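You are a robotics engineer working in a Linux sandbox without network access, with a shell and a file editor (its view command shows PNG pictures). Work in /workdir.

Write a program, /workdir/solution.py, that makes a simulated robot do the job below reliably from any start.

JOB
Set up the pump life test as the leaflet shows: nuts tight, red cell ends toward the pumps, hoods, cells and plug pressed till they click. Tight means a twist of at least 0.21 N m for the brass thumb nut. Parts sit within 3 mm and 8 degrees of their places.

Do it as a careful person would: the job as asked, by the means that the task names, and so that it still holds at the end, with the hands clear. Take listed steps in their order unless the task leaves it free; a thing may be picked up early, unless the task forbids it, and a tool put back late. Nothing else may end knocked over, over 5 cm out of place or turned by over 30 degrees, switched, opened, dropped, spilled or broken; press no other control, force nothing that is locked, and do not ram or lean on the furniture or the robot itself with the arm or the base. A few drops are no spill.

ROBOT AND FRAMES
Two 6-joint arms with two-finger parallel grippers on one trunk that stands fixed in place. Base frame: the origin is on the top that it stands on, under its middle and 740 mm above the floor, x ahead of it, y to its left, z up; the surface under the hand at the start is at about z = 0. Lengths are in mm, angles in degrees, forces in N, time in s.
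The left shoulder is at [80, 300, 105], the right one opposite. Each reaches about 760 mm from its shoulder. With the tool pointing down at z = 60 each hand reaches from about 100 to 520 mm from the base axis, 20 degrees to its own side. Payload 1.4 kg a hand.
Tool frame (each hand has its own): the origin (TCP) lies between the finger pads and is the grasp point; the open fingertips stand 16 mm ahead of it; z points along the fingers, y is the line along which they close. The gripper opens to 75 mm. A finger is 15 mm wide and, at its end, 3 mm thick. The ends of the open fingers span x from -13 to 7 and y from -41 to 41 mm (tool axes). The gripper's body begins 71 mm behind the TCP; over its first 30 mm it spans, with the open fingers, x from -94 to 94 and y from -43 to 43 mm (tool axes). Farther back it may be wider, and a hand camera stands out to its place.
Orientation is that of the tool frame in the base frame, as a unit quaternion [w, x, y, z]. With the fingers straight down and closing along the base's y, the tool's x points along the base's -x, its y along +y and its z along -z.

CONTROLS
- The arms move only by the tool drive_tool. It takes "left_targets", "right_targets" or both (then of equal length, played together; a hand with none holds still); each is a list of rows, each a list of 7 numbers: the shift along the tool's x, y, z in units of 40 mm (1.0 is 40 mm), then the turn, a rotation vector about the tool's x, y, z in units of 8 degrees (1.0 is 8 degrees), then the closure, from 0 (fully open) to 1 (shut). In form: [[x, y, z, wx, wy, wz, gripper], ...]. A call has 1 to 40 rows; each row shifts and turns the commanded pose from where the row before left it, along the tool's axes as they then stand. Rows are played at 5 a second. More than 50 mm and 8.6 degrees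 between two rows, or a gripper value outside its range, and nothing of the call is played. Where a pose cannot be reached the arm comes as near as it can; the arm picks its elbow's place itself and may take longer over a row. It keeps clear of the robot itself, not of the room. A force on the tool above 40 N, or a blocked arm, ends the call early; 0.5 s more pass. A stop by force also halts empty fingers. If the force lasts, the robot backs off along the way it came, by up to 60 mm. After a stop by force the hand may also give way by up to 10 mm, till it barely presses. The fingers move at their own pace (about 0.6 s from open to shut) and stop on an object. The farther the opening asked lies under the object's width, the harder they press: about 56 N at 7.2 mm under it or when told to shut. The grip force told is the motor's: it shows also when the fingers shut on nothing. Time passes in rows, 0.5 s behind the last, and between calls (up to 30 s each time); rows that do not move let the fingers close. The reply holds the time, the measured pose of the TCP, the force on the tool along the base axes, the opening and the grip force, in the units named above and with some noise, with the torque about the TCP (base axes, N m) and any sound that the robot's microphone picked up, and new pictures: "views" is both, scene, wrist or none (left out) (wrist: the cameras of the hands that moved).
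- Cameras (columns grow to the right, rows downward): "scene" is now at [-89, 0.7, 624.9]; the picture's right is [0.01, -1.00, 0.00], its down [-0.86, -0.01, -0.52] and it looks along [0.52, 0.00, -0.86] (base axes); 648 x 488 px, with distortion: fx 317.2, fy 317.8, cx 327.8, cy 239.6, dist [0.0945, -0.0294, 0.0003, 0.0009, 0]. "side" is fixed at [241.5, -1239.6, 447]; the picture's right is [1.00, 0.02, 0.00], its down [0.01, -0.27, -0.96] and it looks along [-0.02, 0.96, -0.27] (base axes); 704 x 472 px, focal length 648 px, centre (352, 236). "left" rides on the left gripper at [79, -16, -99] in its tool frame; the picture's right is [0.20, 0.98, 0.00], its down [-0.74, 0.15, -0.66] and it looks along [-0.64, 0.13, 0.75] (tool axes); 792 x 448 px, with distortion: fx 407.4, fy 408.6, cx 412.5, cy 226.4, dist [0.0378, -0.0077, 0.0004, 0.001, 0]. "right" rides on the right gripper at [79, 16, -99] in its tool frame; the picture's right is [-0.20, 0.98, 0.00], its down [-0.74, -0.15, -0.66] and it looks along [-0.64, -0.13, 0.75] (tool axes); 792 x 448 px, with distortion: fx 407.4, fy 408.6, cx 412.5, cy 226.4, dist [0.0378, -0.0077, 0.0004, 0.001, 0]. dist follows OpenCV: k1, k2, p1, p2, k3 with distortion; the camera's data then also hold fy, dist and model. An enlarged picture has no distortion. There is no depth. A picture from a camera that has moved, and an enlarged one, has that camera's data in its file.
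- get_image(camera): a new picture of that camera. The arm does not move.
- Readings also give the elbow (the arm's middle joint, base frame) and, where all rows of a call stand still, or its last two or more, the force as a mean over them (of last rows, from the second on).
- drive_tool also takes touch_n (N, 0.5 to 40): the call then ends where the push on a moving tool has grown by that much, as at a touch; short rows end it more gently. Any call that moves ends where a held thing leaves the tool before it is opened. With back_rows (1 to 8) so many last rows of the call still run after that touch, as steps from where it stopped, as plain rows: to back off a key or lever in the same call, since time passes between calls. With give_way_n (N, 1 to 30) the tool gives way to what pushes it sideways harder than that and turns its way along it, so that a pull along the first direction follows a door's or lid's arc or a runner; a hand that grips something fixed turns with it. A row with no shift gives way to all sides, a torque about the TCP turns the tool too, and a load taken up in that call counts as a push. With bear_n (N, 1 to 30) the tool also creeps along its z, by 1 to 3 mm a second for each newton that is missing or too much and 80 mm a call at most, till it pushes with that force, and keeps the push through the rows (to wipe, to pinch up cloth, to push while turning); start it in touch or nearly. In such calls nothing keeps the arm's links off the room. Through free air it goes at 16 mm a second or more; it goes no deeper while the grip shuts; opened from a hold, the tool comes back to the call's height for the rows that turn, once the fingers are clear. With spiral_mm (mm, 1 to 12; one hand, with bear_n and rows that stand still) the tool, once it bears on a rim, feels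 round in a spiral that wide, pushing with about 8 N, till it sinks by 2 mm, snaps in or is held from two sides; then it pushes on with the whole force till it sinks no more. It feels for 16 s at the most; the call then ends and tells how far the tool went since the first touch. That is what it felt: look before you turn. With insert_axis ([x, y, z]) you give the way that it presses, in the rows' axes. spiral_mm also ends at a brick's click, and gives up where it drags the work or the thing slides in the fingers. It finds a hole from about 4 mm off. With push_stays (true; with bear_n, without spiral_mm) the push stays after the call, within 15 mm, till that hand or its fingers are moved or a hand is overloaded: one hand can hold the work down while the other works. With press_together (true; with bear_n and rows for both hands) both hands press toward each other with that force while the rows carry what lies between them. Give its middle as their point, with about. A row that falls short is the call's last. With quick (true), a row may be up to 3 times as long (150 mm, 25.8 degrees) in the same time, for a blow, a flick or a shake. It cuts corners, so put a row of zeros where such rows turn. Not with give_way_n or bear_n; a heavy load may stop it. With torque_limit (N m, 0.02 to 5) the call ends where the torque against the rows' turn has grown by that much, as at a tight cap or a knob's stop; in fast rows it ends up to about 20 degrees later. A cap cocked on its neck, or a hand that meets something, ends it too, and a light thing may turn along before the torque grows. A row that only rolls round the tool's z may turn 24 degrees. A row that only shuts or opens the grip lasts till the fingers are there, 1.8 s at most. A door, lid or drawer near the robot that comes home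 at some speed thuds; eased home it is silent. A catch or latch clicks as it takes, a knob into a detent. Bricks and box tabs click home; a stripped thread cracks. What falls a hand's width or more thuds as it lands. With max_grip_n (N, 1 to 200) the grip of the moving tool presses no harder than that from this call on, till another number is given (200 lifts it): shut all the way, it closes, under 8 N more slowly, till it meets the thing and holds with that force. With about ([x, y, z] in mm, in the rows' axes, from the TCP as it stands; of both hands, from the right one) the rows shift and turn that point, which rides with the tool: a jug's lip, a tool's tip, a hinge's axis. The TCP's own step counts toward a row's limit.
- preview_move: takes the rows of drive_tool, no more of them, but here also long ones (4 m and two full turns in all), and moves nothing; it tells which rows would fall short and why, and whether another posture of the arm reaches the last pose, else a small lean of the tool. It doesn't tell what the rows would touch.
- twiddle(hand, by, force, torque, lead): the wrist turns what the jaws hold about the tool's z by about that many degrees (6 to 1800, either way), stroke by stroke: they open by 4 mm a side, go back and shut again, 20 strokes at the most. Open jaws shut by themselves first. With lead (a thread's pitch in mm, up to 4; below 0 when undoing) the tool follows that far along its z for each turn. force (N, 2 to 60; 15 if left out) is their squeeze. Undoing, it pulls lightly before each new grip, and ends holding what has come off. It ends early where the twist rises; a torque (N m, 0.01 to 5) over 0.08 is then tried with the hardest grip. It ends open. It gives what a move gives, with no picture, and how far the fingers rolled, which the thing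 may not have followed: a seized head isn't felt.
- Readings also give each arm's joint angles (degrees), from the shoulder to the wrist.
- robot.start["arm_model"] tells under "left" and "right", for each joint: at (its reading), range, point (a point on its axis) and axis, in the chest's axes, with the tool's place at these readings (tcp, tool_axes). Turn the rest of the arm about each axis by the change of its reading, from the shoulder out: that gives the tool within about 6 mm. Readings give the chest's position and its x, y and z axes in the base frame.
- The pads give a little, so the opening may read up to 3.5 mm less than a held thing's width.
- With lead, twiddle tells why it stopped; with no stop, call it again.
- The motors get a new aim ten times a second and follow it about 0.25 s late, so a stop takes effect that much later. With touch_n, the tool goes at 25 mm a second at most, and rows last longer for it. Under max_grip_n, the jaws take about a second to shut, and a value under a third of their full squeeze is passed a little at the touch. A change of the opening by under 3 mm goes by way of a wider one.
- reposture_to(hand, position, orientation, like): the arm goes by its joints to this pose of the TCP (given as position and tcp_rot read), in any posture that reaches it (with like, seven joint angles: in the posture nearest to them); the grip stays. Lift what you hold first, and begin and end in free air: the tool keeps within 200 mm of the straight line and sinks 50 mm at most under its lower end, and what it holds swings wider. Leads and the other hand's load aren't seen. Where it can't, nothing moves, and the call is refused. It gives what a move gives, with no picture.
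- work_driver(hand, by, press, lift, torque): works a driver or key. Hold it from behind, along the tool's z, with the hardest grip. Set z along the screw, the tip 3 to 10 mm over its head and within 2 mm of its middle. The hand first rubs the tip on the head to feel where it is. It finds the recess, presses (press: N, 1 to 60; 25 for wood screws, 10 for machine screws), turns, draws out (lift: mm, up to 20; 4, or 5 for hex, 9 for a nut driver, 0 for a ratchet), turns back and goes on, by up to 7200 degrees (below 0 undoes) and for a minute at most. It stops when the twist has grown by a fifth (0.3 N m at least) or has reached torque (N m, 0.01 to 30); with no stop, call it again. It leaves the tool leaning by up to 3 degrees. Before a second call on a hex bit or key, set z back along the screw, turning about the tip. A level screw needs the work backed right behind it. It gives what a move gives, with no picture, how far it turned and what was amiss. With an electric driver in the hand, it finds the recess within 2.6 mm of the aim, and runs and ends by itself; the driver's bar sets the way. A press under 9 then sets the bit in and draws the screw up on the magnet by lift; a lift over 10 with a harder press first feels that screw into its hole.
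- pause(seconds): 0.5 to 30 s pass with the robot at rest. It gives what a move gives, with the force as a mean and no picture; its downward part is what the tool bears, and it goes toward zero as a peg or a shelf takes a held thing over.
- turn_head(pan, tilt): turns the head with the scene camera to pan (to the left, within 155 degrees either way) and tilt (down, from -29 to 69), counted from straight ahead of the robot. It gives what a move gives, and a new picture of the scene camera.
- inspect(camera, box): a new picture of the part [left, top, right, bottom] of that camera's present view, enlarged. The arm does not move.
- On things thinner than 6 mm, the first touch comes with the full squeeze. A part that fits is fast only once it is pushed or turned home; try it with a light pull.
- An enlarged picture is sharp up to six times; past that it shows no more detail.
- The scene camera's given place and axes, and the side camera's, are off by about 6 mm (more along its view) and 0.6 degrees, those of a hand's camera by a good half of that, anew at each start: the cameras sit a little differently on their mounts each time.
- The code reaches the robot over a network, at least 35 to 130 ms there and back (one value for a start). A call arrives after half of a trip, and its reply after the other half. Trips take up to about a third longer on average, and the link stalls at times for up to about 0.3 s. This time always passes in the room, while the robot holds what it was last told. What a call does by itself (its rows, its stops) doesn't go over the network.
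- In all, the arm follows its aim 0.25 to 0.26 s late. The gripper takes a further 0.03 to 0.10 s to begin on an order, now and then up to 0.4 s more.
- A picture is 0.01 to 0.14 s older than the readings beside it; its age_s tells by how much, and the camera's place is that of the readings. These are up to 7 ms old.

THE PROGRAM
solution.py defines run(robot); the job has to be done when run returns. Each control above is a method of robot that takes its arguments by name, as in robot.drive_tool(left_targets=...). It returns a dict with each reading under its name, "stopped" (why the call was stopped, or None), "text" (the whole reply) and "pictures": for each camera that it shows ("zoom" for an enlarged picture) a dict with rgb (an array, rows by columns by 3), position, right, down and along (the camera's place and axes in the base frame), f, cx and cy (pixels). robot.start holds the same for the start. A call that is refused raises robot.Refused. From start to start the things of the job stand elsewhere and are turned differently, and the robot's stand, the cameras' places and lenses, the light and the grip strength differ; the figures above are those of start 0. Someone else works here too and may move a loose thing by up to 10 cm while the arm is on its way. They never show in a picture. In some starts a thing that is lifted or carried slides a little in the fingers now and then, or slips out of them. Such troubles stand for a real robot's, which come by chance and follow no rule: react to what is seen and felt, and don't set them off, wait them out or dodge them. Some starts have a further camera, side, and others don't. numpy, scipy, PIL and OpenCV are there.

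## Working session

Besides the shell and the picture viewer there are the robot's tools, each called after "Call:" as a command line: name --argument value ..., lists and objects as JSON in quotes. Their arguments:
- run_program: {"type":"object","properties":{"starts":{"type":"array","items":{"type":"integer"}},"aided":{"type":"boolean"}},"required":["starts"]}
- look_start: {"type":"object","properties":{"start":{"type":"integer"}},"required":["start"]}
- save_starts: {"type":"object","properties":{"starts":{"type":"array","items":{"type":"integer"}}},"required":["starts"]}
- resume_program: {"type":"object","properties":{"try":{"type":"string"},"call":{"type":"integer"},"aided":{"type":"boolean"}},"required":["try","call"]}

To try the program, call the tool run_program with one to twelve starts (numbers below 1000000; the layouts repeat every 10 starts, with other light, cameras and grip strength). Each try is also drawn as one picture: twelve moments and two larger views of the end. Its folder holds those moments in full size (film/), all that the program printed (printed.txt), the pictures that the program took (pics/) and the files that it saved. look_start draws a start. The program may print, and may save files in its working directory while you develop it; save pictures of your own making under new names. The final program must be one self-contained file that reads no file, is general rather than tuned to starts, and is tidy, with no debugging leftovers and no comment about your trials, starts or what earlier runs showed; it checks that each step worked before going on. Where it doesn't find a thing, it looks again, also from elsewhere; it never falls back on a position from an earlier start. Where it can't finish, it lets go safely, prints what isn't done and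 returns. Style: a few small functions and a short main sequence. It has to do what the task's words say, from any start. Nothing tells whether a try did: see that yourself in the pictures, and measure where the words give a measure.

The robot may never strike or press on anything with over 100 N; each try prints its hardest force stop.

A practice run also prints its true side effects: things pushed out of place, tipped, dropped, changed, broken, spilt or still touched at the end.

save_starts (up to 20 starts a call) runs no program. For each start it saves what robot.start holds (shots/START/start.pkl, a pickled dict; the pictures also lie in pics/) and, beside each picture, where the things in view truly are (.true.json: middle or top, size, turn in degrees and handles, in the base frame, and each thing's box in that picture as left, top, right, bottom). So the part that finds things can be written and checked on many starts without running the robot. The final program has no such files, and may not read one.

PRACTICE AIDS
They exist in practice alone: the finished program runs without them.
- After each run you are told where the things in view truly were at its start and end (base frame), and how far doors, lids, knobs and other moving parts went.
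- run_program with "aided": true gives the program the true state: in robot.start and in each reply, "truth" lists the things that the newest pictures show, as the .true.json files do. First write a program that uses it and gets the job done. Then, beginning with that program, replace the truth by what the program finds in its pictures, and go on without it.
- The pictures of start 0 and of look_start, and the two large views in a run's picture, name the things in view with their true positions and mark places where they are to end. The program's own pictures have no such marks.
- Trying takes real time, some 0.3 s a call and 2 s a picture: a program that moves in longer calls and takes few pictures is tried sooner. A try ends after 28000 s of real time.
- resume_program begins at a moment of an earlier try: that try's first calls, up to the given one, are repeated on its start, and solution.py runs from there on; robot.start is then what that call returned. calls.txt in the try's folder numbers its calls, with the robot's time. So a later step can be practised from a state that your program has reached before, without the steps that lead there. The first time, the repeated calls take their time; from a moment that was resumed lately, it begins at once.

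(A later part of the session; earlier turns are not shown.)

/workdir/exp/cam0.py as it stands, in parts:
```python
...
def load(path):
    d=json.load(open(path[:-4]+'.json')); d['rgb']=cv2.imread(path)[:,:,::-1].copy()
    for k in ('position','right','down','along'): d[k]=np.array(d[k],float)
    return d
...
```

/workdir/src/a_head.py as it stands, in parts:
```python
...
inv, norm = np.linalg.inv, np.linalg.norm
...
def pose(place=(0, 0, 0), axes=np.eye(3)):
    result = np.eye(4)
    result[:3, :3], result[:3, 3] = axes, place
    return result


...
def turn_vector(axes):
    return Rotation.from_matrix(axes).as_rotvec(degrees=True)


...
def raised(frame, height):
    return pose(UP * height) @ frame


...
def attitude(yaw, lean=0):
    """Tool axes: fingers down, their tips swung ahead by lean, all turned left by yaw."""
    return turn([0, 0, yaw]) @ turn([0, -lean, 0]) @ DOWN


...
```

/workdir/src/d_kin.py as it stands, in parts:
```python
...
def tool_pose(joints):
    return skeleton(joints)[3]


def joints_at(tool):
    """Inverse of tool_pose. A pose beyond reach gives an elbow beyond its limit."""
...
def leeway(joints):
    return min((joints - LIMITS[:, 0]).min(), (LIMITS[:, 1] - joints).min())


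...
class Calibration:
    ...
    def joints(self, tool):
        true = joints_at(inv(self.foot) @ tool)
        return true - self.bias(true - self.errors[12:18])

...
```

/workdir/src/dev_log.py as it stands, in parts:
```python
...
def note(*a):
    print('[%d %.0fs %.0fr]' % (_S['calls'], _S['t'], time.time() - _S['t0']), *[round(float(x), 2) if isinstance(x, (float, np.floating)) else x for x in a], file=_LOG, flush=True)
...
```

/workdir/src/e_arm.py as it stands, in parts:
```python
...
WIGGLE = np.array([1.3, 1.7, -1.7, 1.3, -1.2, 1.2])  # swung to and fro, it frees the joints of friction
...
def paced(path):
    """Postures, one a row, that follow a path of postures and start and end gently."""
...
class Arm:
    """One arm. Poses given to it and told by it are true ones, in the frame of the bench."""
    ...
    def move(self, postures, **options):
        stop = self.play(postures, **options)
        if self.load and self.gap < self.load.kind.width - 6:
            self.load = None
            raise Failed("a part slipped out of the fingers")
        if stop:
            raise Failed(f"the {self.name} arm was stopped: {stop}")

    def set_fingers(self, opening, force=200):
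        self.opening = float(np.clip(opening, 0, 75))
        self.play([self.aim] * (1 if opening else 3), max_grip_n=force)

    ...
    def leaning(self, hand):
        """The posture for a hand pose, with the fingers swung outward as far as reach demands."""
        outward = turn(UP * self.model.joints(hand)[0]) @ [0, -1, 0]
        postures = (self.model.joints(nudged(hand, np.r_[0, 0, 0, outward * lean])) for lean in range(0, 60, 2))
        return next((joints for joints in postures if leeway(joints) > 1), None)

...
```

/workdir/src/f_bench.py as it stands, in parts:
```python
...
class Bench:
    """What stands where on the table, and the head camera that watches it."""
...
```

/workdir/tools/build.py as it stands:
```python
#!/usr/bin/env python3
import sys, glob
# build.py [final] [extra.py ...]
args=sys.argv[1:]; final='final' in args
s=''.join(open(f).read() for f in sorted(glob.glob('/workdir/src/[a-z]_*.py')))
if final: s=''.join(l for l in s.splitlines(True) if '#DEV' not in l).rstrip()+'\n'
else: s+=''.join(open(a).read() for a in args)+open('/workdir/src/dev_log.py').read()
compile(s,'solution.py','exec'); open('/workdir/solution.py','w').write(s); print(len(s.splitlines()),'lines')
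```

```bash
cd /workdir; grep -v -e travel runs/009_start100/log.txt | cut -c1-260 | head -75
```

```text
[2 0s 3r] fixture 0.79 [318.55  -5.92  -2.01   0.63  -0.14  -0.61] [0.8  0.76 0.73]
[9 10s 19r] parts [('socket', 177, 269), ('socket', 304, 185), ('socket', 311, 298), ('socket', 161, 137), ('pump', 401, 213), ('pump', 461, 213), ('pump', 462, 273), ('pump', 402, 273), ('bar', 479, -6), ('nut', 299, -355), ('nut', 148, -244), ('hood', 180, -
[33 42s 64r] calibrated left [0.9  0.82 0.94 0.82 0.85 0.8  0.81 0.85] 1.0 [0.16 0.   0.74] [12.46 -1.89 -1.98  0.03 -0.59 -0.05  5.49  2.5  -2.26  0.36 -0.33  0.01 -0.53  0.07 -0.34  0.29 -0.02 -5.57  0.    0.07 -0.   -0.02  0.05  0.  ] [0.93 0.9  0.88]
[58 78s 111r] calibrated right [0.94 0.84 0.92 0.82 0.85 0.8  0.83 0.84] 0.99 [-0.11  0.16  0.54] [ 0.87  0.68 -1.61 -0.17 -0.82 -0.06 -5.2   0.14  3.66  0.11  0.06 -0.08 -0.6   0.35 -0.53 -1.09  0.21 -1.17 -0.    0.03 -0.01 -0.08  0.04  0.  ] [0.83 0.85 0.86]
[59 84s 117r] MOVE socket left True 1.7 [310.9  297.89   0.  ] [357.75 -81.35  12.  ]
[61 90s 123r] settle [306.6  298.04  49.1 ] miss [ 2.4  -0.03  1.53 -0.   -0.34  0.09]
[62 93s 125r] settle [306.6  298.04  49.1 ] miss [-0.76 -0.09 -0.46  0.01 -0.01 -0.02]
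[63 93s 126r] refind socket 0.66 86.51 moved [-0.04  0.57  0.    0.   -0.   -0.  ] z -2.0
[67 97s 130r] descend [ 3.56 -0.24 -0.17 -0.   -0.5  -0.09] 5.73
[68 99s 132r] gripped socket 33.0 36.8 [-0.23 -0.2  -1.61 -0.07  0.11 -0.01]
[71 108s 142r] settle [357.75 -80.61  51.23] miss [-0.96 -2.06  0.21 -0.28 -0.1  -0.04]
[72 110s 146r] settle [357.75 -80.61  51.23] miss [ 0.18  0.72 -1.05  0.04  0.08 -0.  ]
[73 110s 148r] drift 0.73 279.77 [-0.29 -0.3  -0.17  0.14 -0.04 -0.25]
[73 110s 148r] hold socket (0.46, 51, array([-1.01, -0.02, -0.48,  0.01, -0.7 , -0.01])) (0.68, 77, array([-1.1 ,  0.01, -0.86,  0.02, -2.62, -0.03]))
[73 110s 148r] line up [ 0.27  1.71 -2.04  2.5   0.07  0.22]
[74 113s 152r] settle [357.72 -81.02  50.05] miss [ 0.1   0.94  0.31 -0.03  0.19  0.08]
[75 113s 153r] drift 0.73 282.86 [ 0.27 -0.03  0.27  0.06  0.03 -0.01]
[75 113s 153r] hold socket (0.69, 78, array([ 0.02,  0.04, -0.02,  0.  ,  0.07, -0.01])) (0.7, 79, array([ 0.08,  0.02, -0.08,  0.01,  0.12, -0.02]))
[75 113s 153r] line up [-0.13  0.72  0.33 -0.1   0.2   0.08]
[77 117s 157r] push 4 [-0.54  0.09  0.09  0.29 -0.02 -0.08] [-0.2  1.1  2.3] clicks 0
[77 117s 157r] LOWERED socket 0.09
[83 121s 163r] drift 0.66 257.76 [ 0.37  0.32  0.74  0.17 -0.11 -0.11]
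[83 121s 163r] SEATED socket 0.49 [ 0.18 -0.22  0.3   0.   -0.    0.  ]
[83 121s 164r] MOVE socket left True 1.18 [304.   185.36   0.  ] [358.28 -31.35  12.  ]
[85 128s 169r] settle [300.14 187.26  49.1 ] miss [-0.53  1.73  0.1   0.37  0.21 -0.09]
[86 130s 171r] settle [300.14 187.26  49.1 ] miss [ 1.58 -0.26  0.75 -0.16 -0.36  0.33]
[87 133s 173r] settle [300.14 187.26  49.1 ] miss [ 0.84 -0.27 -0.24 -0.02 -0.05 -0.13]
[88 133s 174r] refind socket 0.69 89.0 moved [-0.2   0.22  0.   -0.   -0.   -0.  ] z 0.05
[91 136s 177r] descend [ 2.34 -0.94  0.5  -0.27 -0.75  0.21] 5
[92 138s 180r] gripped socket 32.8 33.5 [ 0.13  0.22 -1.4  -0.   -0.   -0.  ]
[95 146s 192r] settle [357.37 -29.82  51.9 ] miss [-1.54 -0.68 -2.79 -0.11  0.45 -0.24]
[96 148s 196r] settle [357.37 -29.82  51.9 ] miss [ 1.21 -0.21  0.55  0.01 -0.23 -0.01]
[97 151s 199r] settle [357.37 -29.82  51.9 ] miss [-1.48  0.62  0.85  0.    0.04  0.1 ]
[98 154s 204r] settle [357.37 -29.82  51.9 ] miss [ 0.31 -1.    0.32 -0.14 -0.03 -0.06]
[99 154s 205r] drift 0.81 434.7 [-0.34 -0.2   0.61  0.08 -0.27 -0.06]
[99 154s 205r] hold socket (0.56, 62, array([-1.15,  0.17, -0.33,  0.01, -0.88, -0.01])) (0.68, 75, array([-1.33,  0.08, -0.61, -0.01, -2.55,  0.01]))
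[99 154s 205r] line up [-0.09 -0.07 -1.26  2.05  1.59  0.08]
[100 157s 209r] settle [357.36 -29.95  50.91] miss [ 0.96 -1.98 -0.03 -0.04 -0.18 -0.18]
[101 160s 213r] settle [357.36 -29.95  50.91] miss [-0.42  0.94 -0.1  -0.07  0.14  0.19]
[102 160s 214r] drift 0.81 419.89 [ 0.23  0.3   0.1   0.01 -0.05  0.04]
[102 160s 214r] hold socket (0.64, 72, array([ 0.01,  0.02,  0.  , -0.01,  0.05,  0.02])) (0.63, 71, array([ 0.02,  0.03, -0.  , -0.03,  0.08,  0.04]))
[102 160s 214r] line up [-0.84  0.65  0.3  -0.06  0.27  0.18]
[103 163s 218r] settle [357.34 -29.95  50.92] miss [-0.08  1.33  0.83 -0.09  0.03  0.18]
[104 166s 222r] settle [357.34 -29.95  50.92] miss [-0.98  0.14  1.01  0.08  0.06  0.08]
[105 169s 225r] settle [357.34 -29.95  50.92] miss [-0.55  0.14 -1.19 -0.1  -0.12 -0.16]
[106 169s 226r] drift 0.8 414.51 [-0.55 -0.11 -0.18  0.04 -0.05 -0.03]
[106 169s 226r] hold socket (0.67, 75, array([ 0.01,  0.05, -0.  , -0.02,  0.03,  0.02])) (0.67, 75, array([ 0.02,  0.05, -0.01, -0.03,  0.04,  0.04]))
[106 169s 226r] line up [-0.26  0.22 -0.77 -0.08  0.08 -0.01]
[108 172s 231r] push 4 [-0.24  0.71  0.62  0.22  0.    0.05] [-1.5  1.6  2.9] clicks 0
[108 172s 231r] LOWERED socket 0.62
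[114 176s 236r] drift 0.71 416.42 [ 0.37 -0.08 -0.05 -0.04  0.05 -0.  ]
[114 176s 236r] SEATED socket 0.6 [-0.64  0.28 -0.33 -0.   -0.    0.  ]
[114 176s 236r] MOVE socket left True 1.06 [160.69 137.43   0.  ] [358.82  18.65  12.  ]
[116 182s 241r] settle [157.1  139.79  49.1 ] miss [ 1.24  0.57 -0.08 -0.08  0.07 -0.02]
[117 185s 243r] settle [157.1  139.79  49.1 ] miss [ 0.05 -0.03  0.53  0.16  0.11  0.02]
[118 185s 244r] refind socket 0.09 10.05 moved [24.5   3.45  0.   -0.   -0.    0.  ] z 3.48
[118 185s 244r] FAILED the socket is no longer where it was Traceback (most recent call last):
  File "solution.py", line 1176, in run
    do_move(arms, bench, kind)
    ~~~~~~~^^^^^^^^^^^^^^^^^^^
  File "solution.py", line 1157, in do_move
    pick(move)
    ~~~~^^^^^^
  File "solution.py", line 1053, in pick
    bench.refind(arm.look(), part, doubt)
    ~~~~~~~~~~~~^^^^^^^^^^^^^^^^^^^^^^^^^
  File "solution.py", line 950, in refind
    raise Failed(f"the {kind.name} is no longer where it was")
<run_path>.Failed: the socket is no longer where it was

[122 189s 251r] parts [('socket', 177, 269), ('socket', 113, 105), ('pump', 401, 213), ('pump', 461, 213), ('pump', 462, 273), ('pump', 401, 273), ('bar', 479, -5), ('nut', 299, -355), ('nut', 148, -244), ('hood', 180, -174), ('hood', 295, -197), ('hood', 239,
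[122 189s 252r] MOVE socket left True 0.95 [113.22 105.13   0.  ] [358.82  18.65  12.  ]
[124 200s 259r] settle [111.17 108.91  49.1 ] miss [-0.26  0.99  0.07  0.13  0.13 -0.13]
[125 200s 260r] refind socket 0.69 90.76 moved [ 0.58 -0.45  0.01 -0.    0.   -0.  ] z 0.61
[128 203s 263r] descend [ 0.54 -2.85 -0.64 -0.49 -0.21  0.17] 3.77
```

```bash
cd /workdir && grep -v -e travel -e settle runs/009_start102/log.txt | cut -c1-230 | sed -n '/MOVE pump/,$p' | grep -v '^ ' | head -80
```

```text
[167 255s 340r] MOVE pump left True 1.46 [387.85 265.88   8.  ] [347.6  -89.19  18.  ]
[170 262s 347r] refind pump 0.87 99.0 moved [-0.54  1.09  0.    0.    0.   -0.  ] z 8.5
[173 266s 351r] descend [ 0.36 -0.82  0.18  0.   -0.25  0.11] 5
[174 268s 354r] gripped pump 23.4 35.2 [-0.48 -0.77 -2.4  -0.01  0.   -0.01]
[179 279s 368r] drift 0.64 107.01 [ 0.13  0.46  1.11 -0.18  0.04  0.11]
[179 279s 368r] hold pump (0.16, 16, array([-0.25,  0.03, -0.  ,  0.01,  0.08,  0.  ])) (0.95, 86, array([-1.7 ,  0.15, -2.56,  0.08,  1.94, -0.11]))
[179 279s 368r] line up [-0.51  0.08 -3.15 -0.86 -1.26 -0.26]
[183 287s 380r] drift 0.61 114.38 [-0.48  0.18  0.39 -0.11  0.03 -0.05]
[183 287s 380r] hold pump (0.95, 88, array([ 0.02, -0.02, -0.01,  0.01,  0.02, -0.02])) (0.95, 88, array([-0.  , -0.03,  0.01,  0.02, -0.01, -0.04]))
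[183 287s 380r] line up [-0.11  0.04  2.31  0.03  0.15  0.21]
[185 291s 386r] push 4 [ 3.63 -5.42 16.59 -1.88 -1.36 -0.12] [-3.1  2.9  7.7] clicks 0
[185 291s 386r] LOWERED pump 16.59
[191 297s 392r] drift 0.74 17.0 [0. 0. 0. 0. 0. 0.]
[191 297s 392r] SEATED pump 0.0 [0. 0. 0. 0. 0. 0.]
[191 297s 393r] MOVE pump left True 1.29 [387.82 205.77   8.  ] [347.64 -39.19  18.  ]
[196 308s 404r] refind pump 0.83 90.0 moved [-0.65  1.27  0.    0.    0.   -0.  ] z 8.31
[198 311s 406r] refind pump 0.83 89.0 moved [-0.37 -1.02  0.    0.    0.   -0.  ] z 8.15
[201 315s 410r] descend [ 3.22  0.15  0.39 -0.04 -0.71  0.35] 5
[202 317s 412r] gripped pump 23.4 35.7 [ 0.03  0.51 -1.   -0.   -0.   -0.  ]
[208 329s 428r] drift 0.48 163.8 [ 0.7  -0.41  0.73  0.09 -0.06  0.15]
[208 329s 428r] hold pump (0.9, 95, array([-1.17, -0.01, -0.07,  0.09,  0.01, -0.08])) (0.93, 100, array([-1.2 , -0.1 , -0.95,  0.08, -0.76, -0.08]))
[208 329s 428r] line up [ 0.16  0.75  0.98 -0.06 -0.32 -0.08]
[210 333s 435r] push 4 [-0.3  -0.    1.09 -0.05  0.23  0.1 ] [ 1.1 -0.7  4.6] clicks 0
[210 333s 435r] LOWERED pump 1.09
[216 338s 442r] drift 0.33 116.99 [0. 0. 0. 0. 0. 0.]
[216 338s 442r] SEATED pump 0.83 [-0.55  0.15  0.35  0.    0.   -0.  ]
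[216 338s 442r] MOVE pump left True 1.3 [447.99 265.76   8.  ] [347.68  10.81  18.  ]
[220 347s 448r] refind pump 0.85 92.0 moved [-1.17  0.56  0.    0.    0.   -0.  ] z 9.17
[224 352s 453r] descend [ 2.6  -0.68  0.39 -0.02 -0.85 -0.16] 6.63
[225 354s 455r] gripped pump 23.7 36.0 [-1.02 -0.1  -1.97  0.01  0.11  0.  ]
[232 369s 478r] drift 0.52 442.63 [ 0.6  -0.21  0.48 -0.06  0.13  0.07]
[232 369s 478r] hold pump (0.22, 23, array([-0.89, -0.01, -0.07, -0.01,  0.32,  0.01])) (0.92, 93, array([-2.35,  0.07, -2.1 ,  0.09,  1.47, -0.11]))
[232 369s 478r] line up [-1.93 -0.07 -1.38 -0.66 -1.61 -0.04]
[234 372s 482r] drift 0.52 460.82 [-0.13 -0.21  0.05  0.01 -0.   -0.03]
[234 372s 482r] hold pump (0.91, 92, array([-0.01, -0.05,  0.  ,  0.03,  0.02, -0.03])) (0.91, 92, array([-0.02, -0.05,  0.19,  0.06,  0.15, -0.08]))
[234 372s 482r] line up [ 1.02 -0.76  2.29 -0.27 -0.26  0.15]
[236 375s 486r] drift 0.52 450.31 [-0.85 -0.67  0.54  0.    0.01 -0.08]
[236 375s 486r] hold pump (0.91, 92, array([ 0.01, -0.02, -0.  ,  0.03,  0.02, -0.03])) (0.91, 92, array([ 0.01, -0.03,  0.05,  0.06,  0.03, -0.07]))
[236 375s 486r] line up [ 0.4   0.06  1.28 -0.25 -0.06  0.23]
[238 379s 491r] push 4 [-1.62  0.58  1.6   0.38  0.41 -0.19] [-0.5 -1.4  4. ] clicks 0
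[238 379s 491r] LOWERED pump 1.6
[244 385s 497r] drift 0.49 329.87 [ 0.69  0.12 -0.64  0.03 -0.    0.08]
[244 385s 497r] SEATED pump 0.85 [-0.91  0.66 -0.37 -0.   -0.    0.  ]
[244 385s 497r] MOVE pump left True 1.25 [447.98 205.67   8.  ] [347.72  60.81  18.  ]
[248 393s 506r] refind pump 0.82 88.91 moved [-1.19  0.98  0.    0.    0.   -0.  ] z 8.5
[251 398s 513r] refind pump 0.88 104.0 moved [ 0.1   0.31 -0.    0.   -0.    0.  ] z 7.85
[255 403s 516r] descend [ 0.35 -0.36  0.05 -0.13 -0.82  0.06] 5.85
[256 405s 519r] gripped pump 23.4 35.8 [-0.42 -0.87 -1.57 -0.09  0.23 -0.07]
[262 417s 535r] drift 0.54 540.7 [ 1.61 -0.61  0.64  0.02  0.5  -0.27]
[262 417s 535r] hold pump (0.94, 88, array([-2.09,  0.38, -0.44,  0.03,  1.33, -0.03])) (0.95, 90, array([-1.41,  0.28, -1.49,  0.04,  1.57, -0.06]))
[262 417s 535r] line up [-2.93  1.62  0.01 -0.54 -1.52  0.42]
[265 422s 542r] drift 0.55 558.01 [ 0.54  0.73  0.02 -0.05  0.19  0.11]
[265 422s 542r] hold pump (0.93, 88, array([ 0.2 , -0.04, -0.1 ,  0.02,  0.31, -0.02])) (0.94, 89, array([ 0.62, -0.11, -0.91,  0.02,  0.3 , -0.03]))
[265 422s 542r] line up [ 0.56 -0.3   2.69 -0.16 -0.6   0.09]
[267 426s 547r] push 4 [-0.12  0.63  0.76  0.15  0.48  0.09] [ 1.3 -1.4  3. ] clicks 0
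[267 426s 547r] LOWERED pump 0.76
[273 431s 554r] drift 0.5 403.22 [-0.16 -0.49 -0.1   0.09  0.08  0.08]
[273 431s 554r] SEATED pump 0.82 [-0.8   0.38  1.37 -0.    0.   -0.  ]
[273 431s 554r] MOVE bar left True 3.27 [467.71 -14.39  14.  ] [347.66 -14.19  80.  ]
[279 446s 567r] refind bar 0.91 834.08 moved [ 0.24  0.56 -0.14  0.1   0.02 -0.16] z 13.17
[281 448s 569r] descend [-0.11  0.62 -5.33  0.26  0.3   0.06] 0
[282 450s 570r] gripped bar 59.8 35.9 [ 0.33 -0.32 -0.15 -0.06 -0.09 -0.  ]
[282 450s 570r] FAILED the fingers missed the bar Traceback (most recent call last):
<run_path>.Failed: the fingers missed the bar

[283 452s 572r]    REPLY {'stopped': 'stopped in row 7 (left hand): the held thing left the tool; the commanded pose is now the measured one', 'stopped in row 7 (left hand)': 'the held thing left the tool; the commanded pose is no
[283 452s 572r] END
```

```bash
cd /workdir && grep -A8 FAILED runs/009_start100/log.txt | grep -e Failed: -e FAILED | cut -c1-200; grep -e refind runs/009_start100/log.txt | tail -3; cat > exp/fric.py <<'E'
def run(robot):
    bench=Bench(robot); out={}; rng=np.random.default_rng(1)
    for name in ('left','right'):
        a=Arm(robot,bench,name); q0=a.aim.copy(); log=[]
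        base=a.model.joints(pose([330,200*a.side,150] if name=='left' else [250,-250,110],attitude(-30*a.side,22)))
        def go(tag,qs):
            a.move(list(qs)); log.append((tag,_S['t'],a.aim.copy(),a.joints.copy(),a.force,a.torque))
        go('go',paced([a.aim,a.leaning(raised(a.hand,50)),base]))
        S=np.array([1,-1,-1,-1,1,1.])
        for s in (1,0):
            go('big',np.linspace(a.aim,base+3*s*S,5)[1:])
            for n in (1,5,15): go('hold',[a.aim]*n)
            a.set_fingers(0 if s else 75,40); go('fing',[a.aim])
        for s in [1]*10+[-1]*10: go('stair',[a.aim+0.3*s*S])
        for k in range(14): go('rand',[base+1.5*S+rng.uniform(-1.5,1.5,6)])
        for k in range(8): go('slow',np.linspace(a.aim,base+1.5*S+rng.uniform(-2,2,6),6)[1:])
        for k in range(2): go('wig',[base+WIGGLE*(-1)**(j+k)*j/9 for j in range(9,-1,-1)])
        out[name]=log
    pickle.dump(out,open('fric.pkl','wb'))
E
python3 tools/build.py exp/fric.py
```

```text
[118 185s 244r] FAILED the socket is no longer where it was Traceback (most recent call last):
[142 224s 288r] FAILED the left arm was stopped: left hand out of reach, approached as far as the arm can Traceback (most recent call last):
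[148 232s 298r] FAILED the left arm was stopped: left hand out of reach, approached as far as the arm can ast):
    bench.refind(arm.look(), part, doubt)
  File "solution.py", line 950, in refind
[125 200s 260r] refind socket 0.69 90.76 moved [ 0.58 -0.45  0.01 -0.    0.   -0.  ] z 0.61
1234 lines
```

Call:
run_program --starts '[100,102]'

```text
start 100: the program ran to its end; ended at 138 s after 114 calls; force stops 0; side effects: none; picture: runs/010_start100/film.png
truly, at the start (base frame, mm): clamp bar middle [470.0, -3.0, 20.0], turned -89.0 degrees; contact socket middle [166.0, 268.0, 13.0], turned -88.0 degrees; green-banded pump middle [390.0, 275.0, 55.0], turned -90.0 degrees; contact socket middle [151.0, 137.0, 13.0], turned -119.0 degrees; green-banded pump middle [450.0, 275.0, 55.0], turned -20.0 degrees; contact socket middle [300.0, 299.0, 13.0], turned -96.0 degrees; green-banded pump middle [390.0, 215.0, 55.0], turned 50.0 degrees; contact socket middle [294.0, 186.0, 13.0], turned -80.0 degrees; green-banded pump middle [450.0, 215.0, 55.0], turned 120.0 degrees; blue battery cell middle [450.0, -198.0, 13.0], turned -90.0 degrees; mist hood middle [119.0, -139.0, 25.0], turned -59.0 degrees; blue battery cell middle [450.0, -244.0, 13.0], turned 90.0 degrees; mist hood middle [174.0, -175.0, 25.0], turned -73.0 degrees; blue battery cell middle [450.0, -290.0, 13.0], turned 90.0 degrees; mist hood middle [288.0, -196.0, 25.0], turned -112.0 degrees; blue battery cell middle [450.0, -336.0, 13.0], turned -90.0 degrees
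truly, at the end (base frame, mm): clamp bar middle [470.0, -3.0, 20.0], turned -89.0 degrees; contact socket middle [166.0, 268.0, 13.0], turned -88.0 degrees; green-banded pump middle [390.0, 275.0, 55.0], turned -90.0 degrees; contact socket middle [151.0, 137.0, 13.0], turned -119.0 degrees; green-banded pump middle [450.0, 275.0, 55.0], turned -20.0 degrees; contact socket middle [300.0, 299.0, 13.0], turned -96.0 degrees; green-banded pump middle [390.0, 215.0, 55.0], turned 50.0 degrees; contact socket middle [294.0, 186.0, 13.0], turned -80.0 degrees; green-banded pump middle [450.0, 215.0, 55.0], turned 120.0 degrees; blue battery cell middle [450.0, -198.0, 13.0], turned -90.0 degrees; mist hood middle [119.0, -139.0, 25.0], turned -59.0 degrees; blue battery cell middle [450.0, -244.0, 13.0], turned 90.0 degrees; mist hood middle [174.0, -175.0, 25.0], turned -73.0 degrees; blue battery cell middle [450.0, -290.0, 13.0], turned 90.0 degrees; mist hood middle [288.0, -196.0, 25.0], turned -112.0 degrees; blue battery cell middle [450.0, -336.0, 13.0], turned -90.0 degrees

start 102: the program ran to its end; ended at 131 s after 114 calls; force stops 0; side effects: none; picture: runs/010_start102/film.png
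truly, at the start (base frame, mm): clamp bar middle [470.0, -5.0, 20.0], turned -90.0 degrees; contact socket middle [150.0, 241.0, 13.0], turned -88.0 degrees; green-banded pump middle [390.0, 275.0, 55.0], turned -90.0 degrees; contact socket middle [156.0, 110.0, 13.0], turned -78.0 degrees; green-banded pump middle [450.0, 275.0, 55.0], turned -20.0 degrees; contact socket middle [277.0, 271.0, 13.0], turned -68.0 degrees; green-banded pump middle [390.0, 215.0, 55.0], turned 50.0 degrees; contact socket middle [291.0, 204.0, 13.0], turned -85.0 degrees; green-banded pump middle [450.0, 215.0, 55.0], turned 120.0 degrees; blue battery cell middle [450.0, -198.0, 13.0], turned -90.0 degrees; mist hood middle [181.0, -186.0, 25.0], turned -56.0 degrees; blue battery cell middle [450.0, -244.0, 13.0], turned 90.0 degrees; mist hood middle [238.0, -269.0, 25.0], turned -76.0 degrees; blue battery cell middle [457.0, -275.0, 13.0], turned 90.0 degrees; mist hood middle [351.0, -194.0, 25.0], turned -92.0 degrees; blue battery cell middle [439.0, -336.0, 13.0], turned -91.0 degrees
truly, at the end (base frame, mm): clamp bar middle [470.0, -5.0, 20.0], turned -90.0 degrees; contact socket middle [150.0, 241.0, 13.0], turned -88.0 degrees; green-banded pump middle [390.0, 275.0, 55.0], turned -90.0 degrees; contact socket middle [156.0, 110.0, 13.0], turned -78.0 degrees; green-banded pump middle [450.0, 275.0, 55.0], turned -20.0 degrees; contact socket middle [277.0, 271.0, 13.0], turned -68.0 degrees; green-banded pump middle [390.0, 215.0, 55.0], turned 50.0 degrees; contact socket middle [291.0, 204.0, 13.0], turned -85.0 degrees; green-banded pump middle [450.0, 215.0, 55.0], turned 120.0 degrees; blue battery cell middle [450.0, -198.0, 13.0], turned -90.0 degrees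; mist hood middle [181.0, -186.0, 25.0], turned -56.0 degrees; blue battery cell middle [450.0, -244.0, 13.0], turned 90.0 degrees; mist hood middle [238.0, -269.0, 25.0], turned -76.0 degrees; blue battery cell middle [457.0, -275.0, 13.0], turned 90.0 degrees; mist hood middle [351.0, -194.0, 25.0], turned -92.0 degrees; blue battery cell middle [439.0, -336.0, 13.0], turned -91.0 degrees
```

```bash
cd /workdir && python3 - <<'E'
import pickle,numpy as np
np.set_printoptions(precision=2,suppress=True,linewidth=250,formatter={'float':lambda x:'%5.2f'%x})
A=pickle.load(open('runs/010_start100/fric.pkl','rb'))['left'];B=pickle.load(open('runs/010_start102/fric.pkl','rb'))['right']
for i in range(1,len(A)):
    if 36<i<45 or 49<i<53: continue
    print('%-5s'%A[i][0],'dq',A[i][3]-A[i-1][3],'lag',A[i][2]-A[i][3],' | lag',B[i][2]-B[i][3])
E
```

```text
big   dq [ 2.19 -3.30 -1.68 -2.95  2.54  2.53] lag [ 0.71 -0.32 -0.50 -0.87  0.16 -0.12]  | lag [ 0.63  0.01 -0.76 -0.67 -0.01  0.01]
hold  dq [ 0.00  0.00 -0.03  0.02  0.00  0.00] lag [ 0.71 -0.33 -0.47 -0.89  0.16 -0.12]  | lag [ 0.65  0.07 -0.75 -0.63 -0.02 -0.00]
hold  dq [ 0.10  0.02 -0.04  0.02 -0.05 -0.08] lag [ 0.61 -0.35 -0.43 -0.92  0.21 -0.04]  | lag [ 0.63  0.04 -0.72 -0.63 -0.01  0.02]
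hold  dq [-0.01 -0.04  0.07 -0.15  0.04  0.11] lag [ 0.62 -0.31 -0.50 -0.77  0.16 -0.15]  | lag [ 0.56 -0.06 -0.67 -0.59 -0.00 -0.02]
fing  dq [ 0.35 -0.12 -0.27 -0.07  0.06 -0.02] lag [ 0.27 -0.20 -0.24 -0.70  0.10 -0.13]  | lag [ 0.23  0.20 -0.61 -0.53 -0.02 -0.34]
big   dq [-2.62  2.36  2.42  2.05 -2.60 -2.62] lag [-0.11  0.44  0.35  0.25 -0.30 -0.52]  | lag [-0.27  0.19  0.55  0.52 -0.24 -0.38]
hold  dq [-0.12  0.11  0.05  0.08 -0.12 -0.06] lag [ 0.00  0.33  0.29  0.17 -0.18 -0.45]  | lag [-0.28  0.22  0.51  0.53 -0.23 -0.38]
hold  dq [-0.01 -0.02  0.04 -0.02  0.00  0.01] lag [ 0.01  0.35  0.25  0.20 -0.18 -0.46]  | lag [-0.28  0.22  0.49  0.55 -0.23 -0.38]
hold  dq [-0.01 -0.04  0.07 -0.04 -0.01 -0.02] lag [ 0.02  0.40  0.18  0.24 -0.18 -0.44]  | lag [-0.26  0.27  0.42  0.57 -0.24 -0.39]
fing  dq [-0.06 -0.03  0.05 -0.02  0.02  0.05] lag [ 0.07  0.43  0.13  0.26 -0.20 -0.49]  | lag [ 0.12 -0.04  0.43  0.27 -0.28 -0.29]
stair dq [ 0.22 -0.02  0.01 -0.07  0.07 -0.09] lag [ 0.16  0.14 -0.17  0.03  0.04 -0.10]  | lag [ 0.06 -0.27  0.05  0.12  0.09 -0.01]
stair dq [ 0.08  0.09 -0.10  0.01 -0.01  0.03] lag [ 0.37 -0.24 -0.38 -0.28  0.35  0.16]  | lag [ 0.34 -0.29 -0.23 -0.24  0.16  0.34]
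stair dq [ 0.36 -0.07 -0.15  0.00  0.24  0.31] lag [ 0.32 -0.48 -0.53 -0.58  0.40  0.15]  | lag [ 0.24 -0.34 -0.51 -0.46  0.24  0.37]
stair dq [ 0.49 -0.19 -0.43 -0.28  0.24  0.17] lag [ 0.13 -0.59 -0.40 -0.60  0.46  0.28]  | lag [ 0.22 -0.32 -0.74 -0.57  0.38  0.29]
stair dq [ 0.25 -0.27 -0.31 -0.11  0.18  0.30] lag [ 0.18 -0.61 -0.39 -0.79  0.58  0.28]  | lag [ 0.24 -0.25 -0.61 -0.50  0.40  0.31]
stair dq [ 0.08 -0.18 -0.20 -0.41  0.63  0.49] lag [ 0.41 -0.73 -0.49 -0.68  0.25  0.10]  | lag [ 0.13 -0.28 -0.48 -0.43  0.46  0.34]
stair dq [ 0.38 -0.33 -0.48 -0.12  0.14  0.16] lag [ 0.33 -0.70 -0.31 -0.86  0.41  0.24]  | lag [-0.08 -0.34 -0.57 -0.46  0.68  0.43]
stair dq [ 0.47 -0.27 -0.20 -0.45  0.02  0.23] lag [ 0.16 -0.73 -0.41 -0.71  0.69  0.31]  | lag [ 0.46 -0.62 -0.30 -0.72 -0.13 -0.12]
stair dq [ 0.04 -0.19 -0.40 -0.10  0.75  0.45] lag [ 0.42 -0.85 -0.31 -0.91  0.24  0.16]  | lag [ 0.18  0.03 -0.61 -0.48  0.25  0.23]
stair dq [ 0.35 -0.58 -0.18 -0.27  0.12  0.45] lag [ 0.37 -0.56 -0.43 -0.94  0.42  0.01]  | lag [ 0.30 -0.18 -0.64 -0.44  0.26  0.29]
stair dq [-0.19 -0.03  0.02 -0.12  0.04 -0.08] lag [ 0.26 -0.23 -0.16 -0.52  0.08 -0.21]  | lag [ 0.14  0.06 -0.33 -0.12 -0.07 -0.01]
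stair dq [-0.03 -0.01  0.05 -0.03 -0.04 -0.19] lag [-0.01  0.08  0.09 -0.19 -0.18 -0.32]  | lag [-0.05  0.10  0.03  0.14 -0.24 -0.20]
stair dq [-0.13  0.06  0.02  0.02 -0.15 -0.21] lag [-0.19  0.33  0.38  0.09 -0.32 -0.41]  | lag [-0.06  0.31  0.25  0.49 -0.22 -0.37]
stair dq [-0.23  0.09  0.38 -0.02 -0.43 -0.36] lag [-0.25  0.53  0.30  0.41 -0.20 -0.35]  | lag [-0.08 -0.21  0.63  0.33 -0.36 -0.48]
stair dq [-0.45  0.33  0.24  0.23 -0.13 -0.22] lag [-0.10  0.50  0.36  0.48 -0.37 -0.43]  | lag [-0.22  0.00  0.39  0.70 -0.12 -0.45]
stair dq [-0.09  0.42  0.22  0.41 -0.42 -0.49] lag [-0.31  0.38  0.44  0.37 -0.25 -0.25]  | lag [-0.16 -0.07  0.55  0.67 -0.33 -0.64]
stair dq [-0.39  0.24  0.19  0.47 -0.28 -0.25] lag [-0.22  0.43  0.56  0.19 -0.27 -0.29]  | lag [-0.23 -0.06  0.57  0.63 -0.27 -0.39]
stair dq [-0.14  0.23  0.55  0.14 -0.33 -0.24] lag [-0.38  0.50  0.31  0.35 -0.24 -0.35]  | lag [-0.11  0.08  0.78  0.35 -0.31 -0.30]
stair dq [-0.56  0.16  0.32  0.43 -0.12 -0.24] lag [-0.12  0.64  0.28  0.22 -0.42 -0.42]  | lag [-0.04  0.06  0.49  0.60 -0.40 -0.53]
stair dq [-0.06  0.45  0.16  0.20 -0.54 -0.65] lag [-0.37  0.49  0.42  0.32 -0.18 -0.07]  | lag [-0.07  0.08  0.50  0.54 -0.39 -0.42]
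rand  dq [ 0.50  0.03 -1.22 -0.05  0.85  1.23] lag [ 0.67  0.31 -0.92  0.22 -0.09 -0.03]  | lag [ 0.23 -0.31 -0.09 -0.26  0.32  0.25]
rand  dq [ 1.32 -0.36 -0.20 -1.57  0.72  0.13] lag [ 0.30 -0.95  0.50 -0.98  0.51  0.18]  | lag [-0.28 -0.24 -0.89 -0.37 -0.07 -0.01]
rand  dq [-0.56  0.05 -0.03  0.21 -1.24 -0.23] lag [-0.63  0.13 -0.20  0.09 -0.10  0.00]  | lag [-0.20  0.26 -0.24  0.32  0.38  0.01]
rand  dq [-0.54 -0.71  0.49 -0.17  0.57  1.24] lag [-0.47 -0.74  0.64 -0.26  0.37  0.50]  | lag [ 0.31 -0.19 -0.25  0.42 -0.16  0.27]
rand  dq [ 1.59  0.15  0.01  0.10 -0.39  0.07] lag [ 0.21  0.50  0.01 -0.37 -0.21  0.39]  | lag [-0.23 -0.07 -0.53  0.44  0.33  0.00]
rand  dq [-0.80 -0.71  0.06  0.81  0.67  0.06] lag [-0.33 -0.63  0.20  0.32  0.48  0.18]  | lag [-0.15  0.27  0.37 -0.56  0.35  0.16]
slow  dq [ 0.39 -2.05  0.33 -0.33 -0.77 -0.41] lag [ 0.05 -0.25  0.40 -0.42 -0.27  0.11]  | lag [-0.20 -0.54  0.57  0.04 -0.40  0.23]
slow  dq [-0.39  0.17 -0.83 -0.37 -0.50  0.61] lag [-0.12  0.05 -0.49 -0.68 -0.21 -0.08]  | lag [ 0.09  0.25 -0.56  0.30  0.20 -0.18]
slow  dq [-2.18  1.39 -0.37  1.81  0.77 -0.10] lag [-0.28  0.48 -0.18  0.39  0.59  0.05]  | lag [-0.03 -0.39 -0.23 -0.46  0.33  0.32]
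slow  dq [ 2.46  0.27  0.80 -0.35  0.05 -0.64] lag [ 0.30  0.20  0.74 -0.79  0.09 -0.25]  | lag [ 0.33  0.39  0.39  0.38  0.36 -0.36]
slow  dq [ 0.49 -0.68 -1.15 -1.00 -0.55  1.85] lag [ 0.32 -0.68 -0.32 -0.86 -0.50  0.17]  | lag [-0.47 -0.66 -0.04 -0.44 -0.13  0.31]
wig   dq [-0.46  2.12  1.71  2.25 -1.01 -1.61] lag [ 0.10 -0.13  0.56 -0.43  0.08  0.02]  | lag [ 0.11 -0.01  0.02 -0.03 -0.08 -0.07]
wig   dq [ 0.15  0.15  0.18 -0.20 -0.04 -0.00] lag [-0.04 -0.28  0.38 -0.22  0.12  0.02]  | lag [-0.09 -0.06  0.09 -0.15  0.10  0.08]
```

```bash
cd /workdir && grep -B3 'FAILED the left arm' runs/009_start100/log.txt | cut -c1-420; cat > exp/fric2.py <<'E'
def run(robot):
    bench=Bench(robot); out={}; rng=np.random.default_rng(1)
    a=Arm(robot,bench,'right'); log=[]
    base=a.model.joints(pose([430,-260,95],attitude(0,26)))
    a.move(paced([a.aim,base]))
    alt=lambda v:[x*(-1)**k for k,x in enumerate(v)]+[0]
    shapes=dict(A=alt(np.arange(9,0,-1)/9),B=alt(np.linspace(.7,.2,6)),C=alt(np.linspace(.7,.2,13)),D=alt(np.linspace(.5,.15,8)),E=list(np.repeat(alt(np.linspace(.6,.15,6)),2)))
    for n,sh in shapes.items():
        E=[]
        for k in range(10):
            q=base+rng.uniform(-.3,.3,6); a.move([q+WIGGLE*x for x in sh]); E.append(a.joints-q)
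        note(n,np.mean(E,0),np.std(E,0))
    for s in (1,-1):
        E=[]
        for k in range(8):
            q=base+rng.uniform(-.3,.3,6); W=s*np.array([1,-1,1,-1,1,1]); a.move([q+W*x for x in (1,2,2,1.3,.65,0)]); E.append(a.joints-q)
        note('side',np.mean(E,0),np.std(E,0))
    # probe self collision
    a.move(paced([a.aim,np.array([0,-10,10,-20,0,0.])]))
    res=[]
    for k in range(70):
        while True:
            r=np.random.default_rng().uniform([55,10,-125,-35],[190,70,125,35])
            q=joints_at(pose([r[0],0,r[1]],attitude(r[2],r[3])))
            if leeway(q)>1: break
        step=inv(tool_pose(a.aim))@tool_pose(q)
        t=robot.preview_move(right_targets=[np.r_[step[:3,3]/40,turn_vector(step[:3,:3])/8,0].tolist()])['text']
        res.append((r,q,t))
    pickle.dump(res,open('probe.pkl','wb'))
E
python3 tools/build.py exp/fric2.py
```

```text
[141 219s 284r] MOVE socket left True 2.67 [176.57 268.64   0.  ] [359.35  68.65  12.  ]
[141 219s 285r] travel [ -2.44 -27.87  53.08 -24.98  -0.04  39.06] rows 16 spare 0.82
[142 224s 288r]    REPLY {'left hand out of reach, approached as far as the arm can': "row 16 (row 16: the arm would meet the robot's body; short by 13.0 mm and 0.0 degrees)"} F [ 0.1 -0.2  1.2] M [-0.02 -0.01 -0.05] gap 75.0
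[142 224s 288r] FAILED the left arm was stopped: left hand out of reach, approached as far as the arm can Traceback (most recent call last):
--
[146 226s 294r] MOVE socket left True 2.66 [176.57 268.63   0.  ] [359.35  68.65  12.  ]
[146 226s 294r] travel [ -2.5  -27.84  53.07 -24.99  -0.04  38.9 ] rows 11 spare 1.0
[148 232s 298r]    REPLY {'left hand out of reach, approached as far as the arm can': "row 2 (row 2: the arm would meet the robot's body; short by 7.0 mm and 3.0 degrees)"} F [1.  1.9 1.3] M [-0.03  0.05  0.  ] gap 75.0
[148 232s 298r] FAILED the left arm was stopped: left hand out of reach, approached as far as the arm can ast):
1244 lines
```

Call:
run_program --starts '[100,102,105]'

```text
start 100: the program ran to its end; ended at 177 s after 138 calls; force stops 0; side effects: none; picture: runs/011_start100/film.png
truly, at the start (base frame, mm): clamp bar middle [470.0, -3.0, 20.0], turned -89.0 degrees; contact socket middle [166.0, 268.0, 13.0], turned -88.0 degrees; green-banded pump middle [390.0, 275.0, 55.0], turned -90.0 degrees; contact socket middle [151.0, 137.0, 13.0], turned -119.0 degrees; green-banded pump middle [450.0, 275.0, 55.0], turned -20.0 degrees; contact socket middle [300.0, 299.0, 13.0], turned -96.0 degrees; green-banded pump middle [390.0, 215.0, 55.0], turned 50.0 degrees; contact socket middle [294.0, 186.0, 13.0], turned -80.0 degrees; green-banded pump middle [450.0, 215.0, 55.0], turned 120.0 degrees; blue battery cell middle [450.0, -198.0, 13.0], turned -90.0 degrees; mist hood middle [119.0, -139.0, 25.0], turned -59.0 degrees; blue battery cell middle [450.0, -244.0, 13.0], turned 90.0 degrees; mist hood middle [174.0, -175.0, 25.0], turned -73.0 degrees; blue battery cell middle [450.0, -290.0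, 13.0], turned 90.0 degrees; mist hood middle [288.0, -196.0, 25.0], turned -112.0 degrees; blue battery cell middle [450.0, -336.0, 13.0], turned -90.0 degrees
truly, at the end (base frame, mm): clamp bar middle [470.0, -3.0, 20.0], turned -89.0 degrees; contact socket middle [166.0, 268.0, 13.0], turned -88.0 degrees; green-banded pump middle [390.0, 275.0, 55.0], turned -90.0 degrees; contact socket middle [151.0, 137.0, 13.0], turned -119.0 degrees; green-banded pump middle [450.0, 275.0, 55.0], turned -20.0 degrees; contact socket middle [300.0, 299.0, 13.0], turned -96.0 degrees; green-banded pump middle [390.0, 215.0, 55.0], turned 50.0 degrees; contact socket middle [294.0, 186.0, 13.0], turned -80.0 degrees; green-banded pump middle [450.0, 215.0, 55.0], turned 120.0 degrees; blue battery cell middle [450.0, -198.0, 13.0], turned -90.0 degrees; mist hood middle [119.0, -139.0, 25.0], turned -59.0 degrees; blue battery cell middle [450.0, -244.0, 13.0], turned 90.0 degrees; mist hood middle [174.0, -175.0, 25.0], turned -73.0 degrees; blue battery cell middle [450.0, -290.0, 13.0], turned 90.0 degrees; mist hood middle [288.0, -196.0, 25.0], turned -112.0 degrees; blue battery cell middle [450.0, -336.0, 13.0], turned -90.0 degrees

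start 102: the program ran to its end; ended at 170 s after 138 calls; force stops 0; side effects: none; picture: runs/011_start102/film.png
truly, at the start (base frame, mm): clamp bar middle [470.0, -5.0, 20.0], turned -90.0 degrees; contact socket middle [150.0, 241.0, 13.0], turned -88.0 degrees; green-banded pump middle [390.0, 275.0, 55.0], turned -90.0 degrees; contact socket middle [156.0, 110.0, 13.0], turned -78.0 degrees; green-banded pump middle [450.0, 275.0, 55.0], turned -20.0 degrees; contact socket middle [277.0, 271.0, 13.0], turned -68.0 degrees; green-banded pump middle [390.0, 215.0, 55.0], turned 50.0 degrees; contact socket middle [291.0, 204.0, 13.0], turned -85.0 degrees; green-banded pump middle [450.0, 215.0, 55.0], turned 120.0 degrees; blue battery cell middle [450.0, -198.0, 13.0], turned -90.0 degrees; mist hood middle [181.0, -186.0, 25.0], turned -56.0 degrees; blue battery cell middle [450.0, -244.0, 13.0], turned 90.0 degrees; mist hood middle [238.0, -269.0, 25.0], turned -76.0 degrees; blue battery cell middle [457.0, -275.0, 13.0], turned 90.0 degrees; mist hood middle [351.0, -194.0, 25.0], turned -92.0 degrees; blue battery cell middle [439.0, -336.0, 13.0], turned -91.0 degrees
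truly, at the end (base frame, mm): clamp bar middle [470.0, -5.0, 20.0], turned -90.0 degrees; contact socket middle [150.0, 241.0, 13.0], turned -88.0 degrees; green-banded pump middle [390.0, 275.0, 55.0], turned -90.0 degrees; contact socket middle [156.0, 110.0, 13.0], turned -78.0 degrees; green-banded pump middle [450.0, 275.0, 55.0], turned -20.0 degrees; contact socket middle [277.0, 271.0, 13.0], turned -68.0 degrees; green-banded pump middle [390.0, 215.0, 55.0], turned 50.0 degrees; contact socket middle [291.0, 204.0, 13.0], turned -85.0 degrees; green-banded pump middle [450.0, 215.0, 55.0], turned 120.0 degrees; blue battery cell middle [450.0, -198.0, 13.0], turned -90.0 degrees; mist hood middle [181.0, -186.0, 25.0], turned -56.0 degrees; blue battery cell middle [450.0, -244.0, 13.0], turned 90.0 degrees; mist hood middle [238.0, -269.0, 25.0], turned -76.0 degrees; blue battery cell middle [457.0, -275.0, 13.0], turned 90.0 degrees; mist hood middle [351.0, -194.0, 25.0], turned -92.0 degrees; blue battery cell middle [439.0, -336.0, 13.0], turned -91.0 degrees

start 105: the program ran to its end; ended at 180 s after 138 calls; force stops 0; side effects: none; picture: runs/011_start105/film.png
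truly, at the start (base frame, mm): clamp bar middle [470.0, 45.0, 20.0], turned -90.0 degrees; contact socket middle [154.0, 260.0, 13.0], turned -80.0 degrees; green-banded pump middle [390.0, 325.0, 55.0], turned -90.0 degrees; contact socket middle [178.0, 147.0, 13.0], turned -76.0 degrees; green-banded pump middle [450.0, 325.0, 55.0], turned -20.0 degrees; contact socket middle [222.0, 313.0, 13.0], turned -51.0 degrees; green-banded pump middle [390.0, 265.0, 55.0], turned 50.0 degrees; contact socket middle [294.0, 294.0, 13.0], turned -68.0 degrees; green-banded pump middle [450.0, 265.0, 55.0], turned 120.0 degrees; blue battery cell middle [450.0, -148.0, 13.0], turned -90.0 degrees; mist hood middle [109.0, -60.0, 25.0], turned -58.0 degrees; blue battery cell middle [451.0, -213.0, 13.0], turned 90.0 degrees; mist hood middle [127.0, -223.0, 25.0], turned -59.0 degrees; blue battery cell middle [450.0, -240.0, 13.0], turned 90.0 degrees; mist hood middle [360.0, -166.0, 25.0], turned -68.0 degrees; blue battery cell middle [450.0, -286.0, 13.0], turned -90.0 degrees
truly, at the end (base frame, mm): clamp bar middle [470.0, 45.0, 20.0], turned -90.0 degrees; contact socket middle [154.0, 260.0, 13.0], turned -80.0 degrees; green-banded pump middle [390.0, 325.0, 55.0], turned -90.0 degrees; contact socket middle [178.0, 147.0, 13.0], turned -76.0 degrees; green-banded pump middle [450.0, 325.0, 55.0], turned -20.0 degrees; contact socket middle [222.0, 313.0, 13.0], turned -51.0 degrees; green-banded pump middle [390.0, 265.0, 55.0], turned 50.0 degrees; contact socket middle [294.0, 294.0, 13.0], turned -68.0 degrees; green-banded pump middle [450.0, 265.0, 55.0], turned 120.0 degrees; blue battery cell middle [450.0, -148.0, 13.0], turned -90.0 degrees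; mist hood middle [109.0, -60.0, 25.0], turned -58.0 degrees; blue battery cell middle [451.0, -213.0, 13.0], turned 90.0 degrees; mist hood middle [127.0, -223.0, 25.0], turned -59.0 degrees; blue battery cell middle [450.0, -240.0, 13.0], turned 90.0 degrees; mist hood middle [360.0, -166.0, 25.0], turned -68.0 degrees; blue battery cell middle [450.0, -286.0, 13.0], turned -90.0 degrees
```

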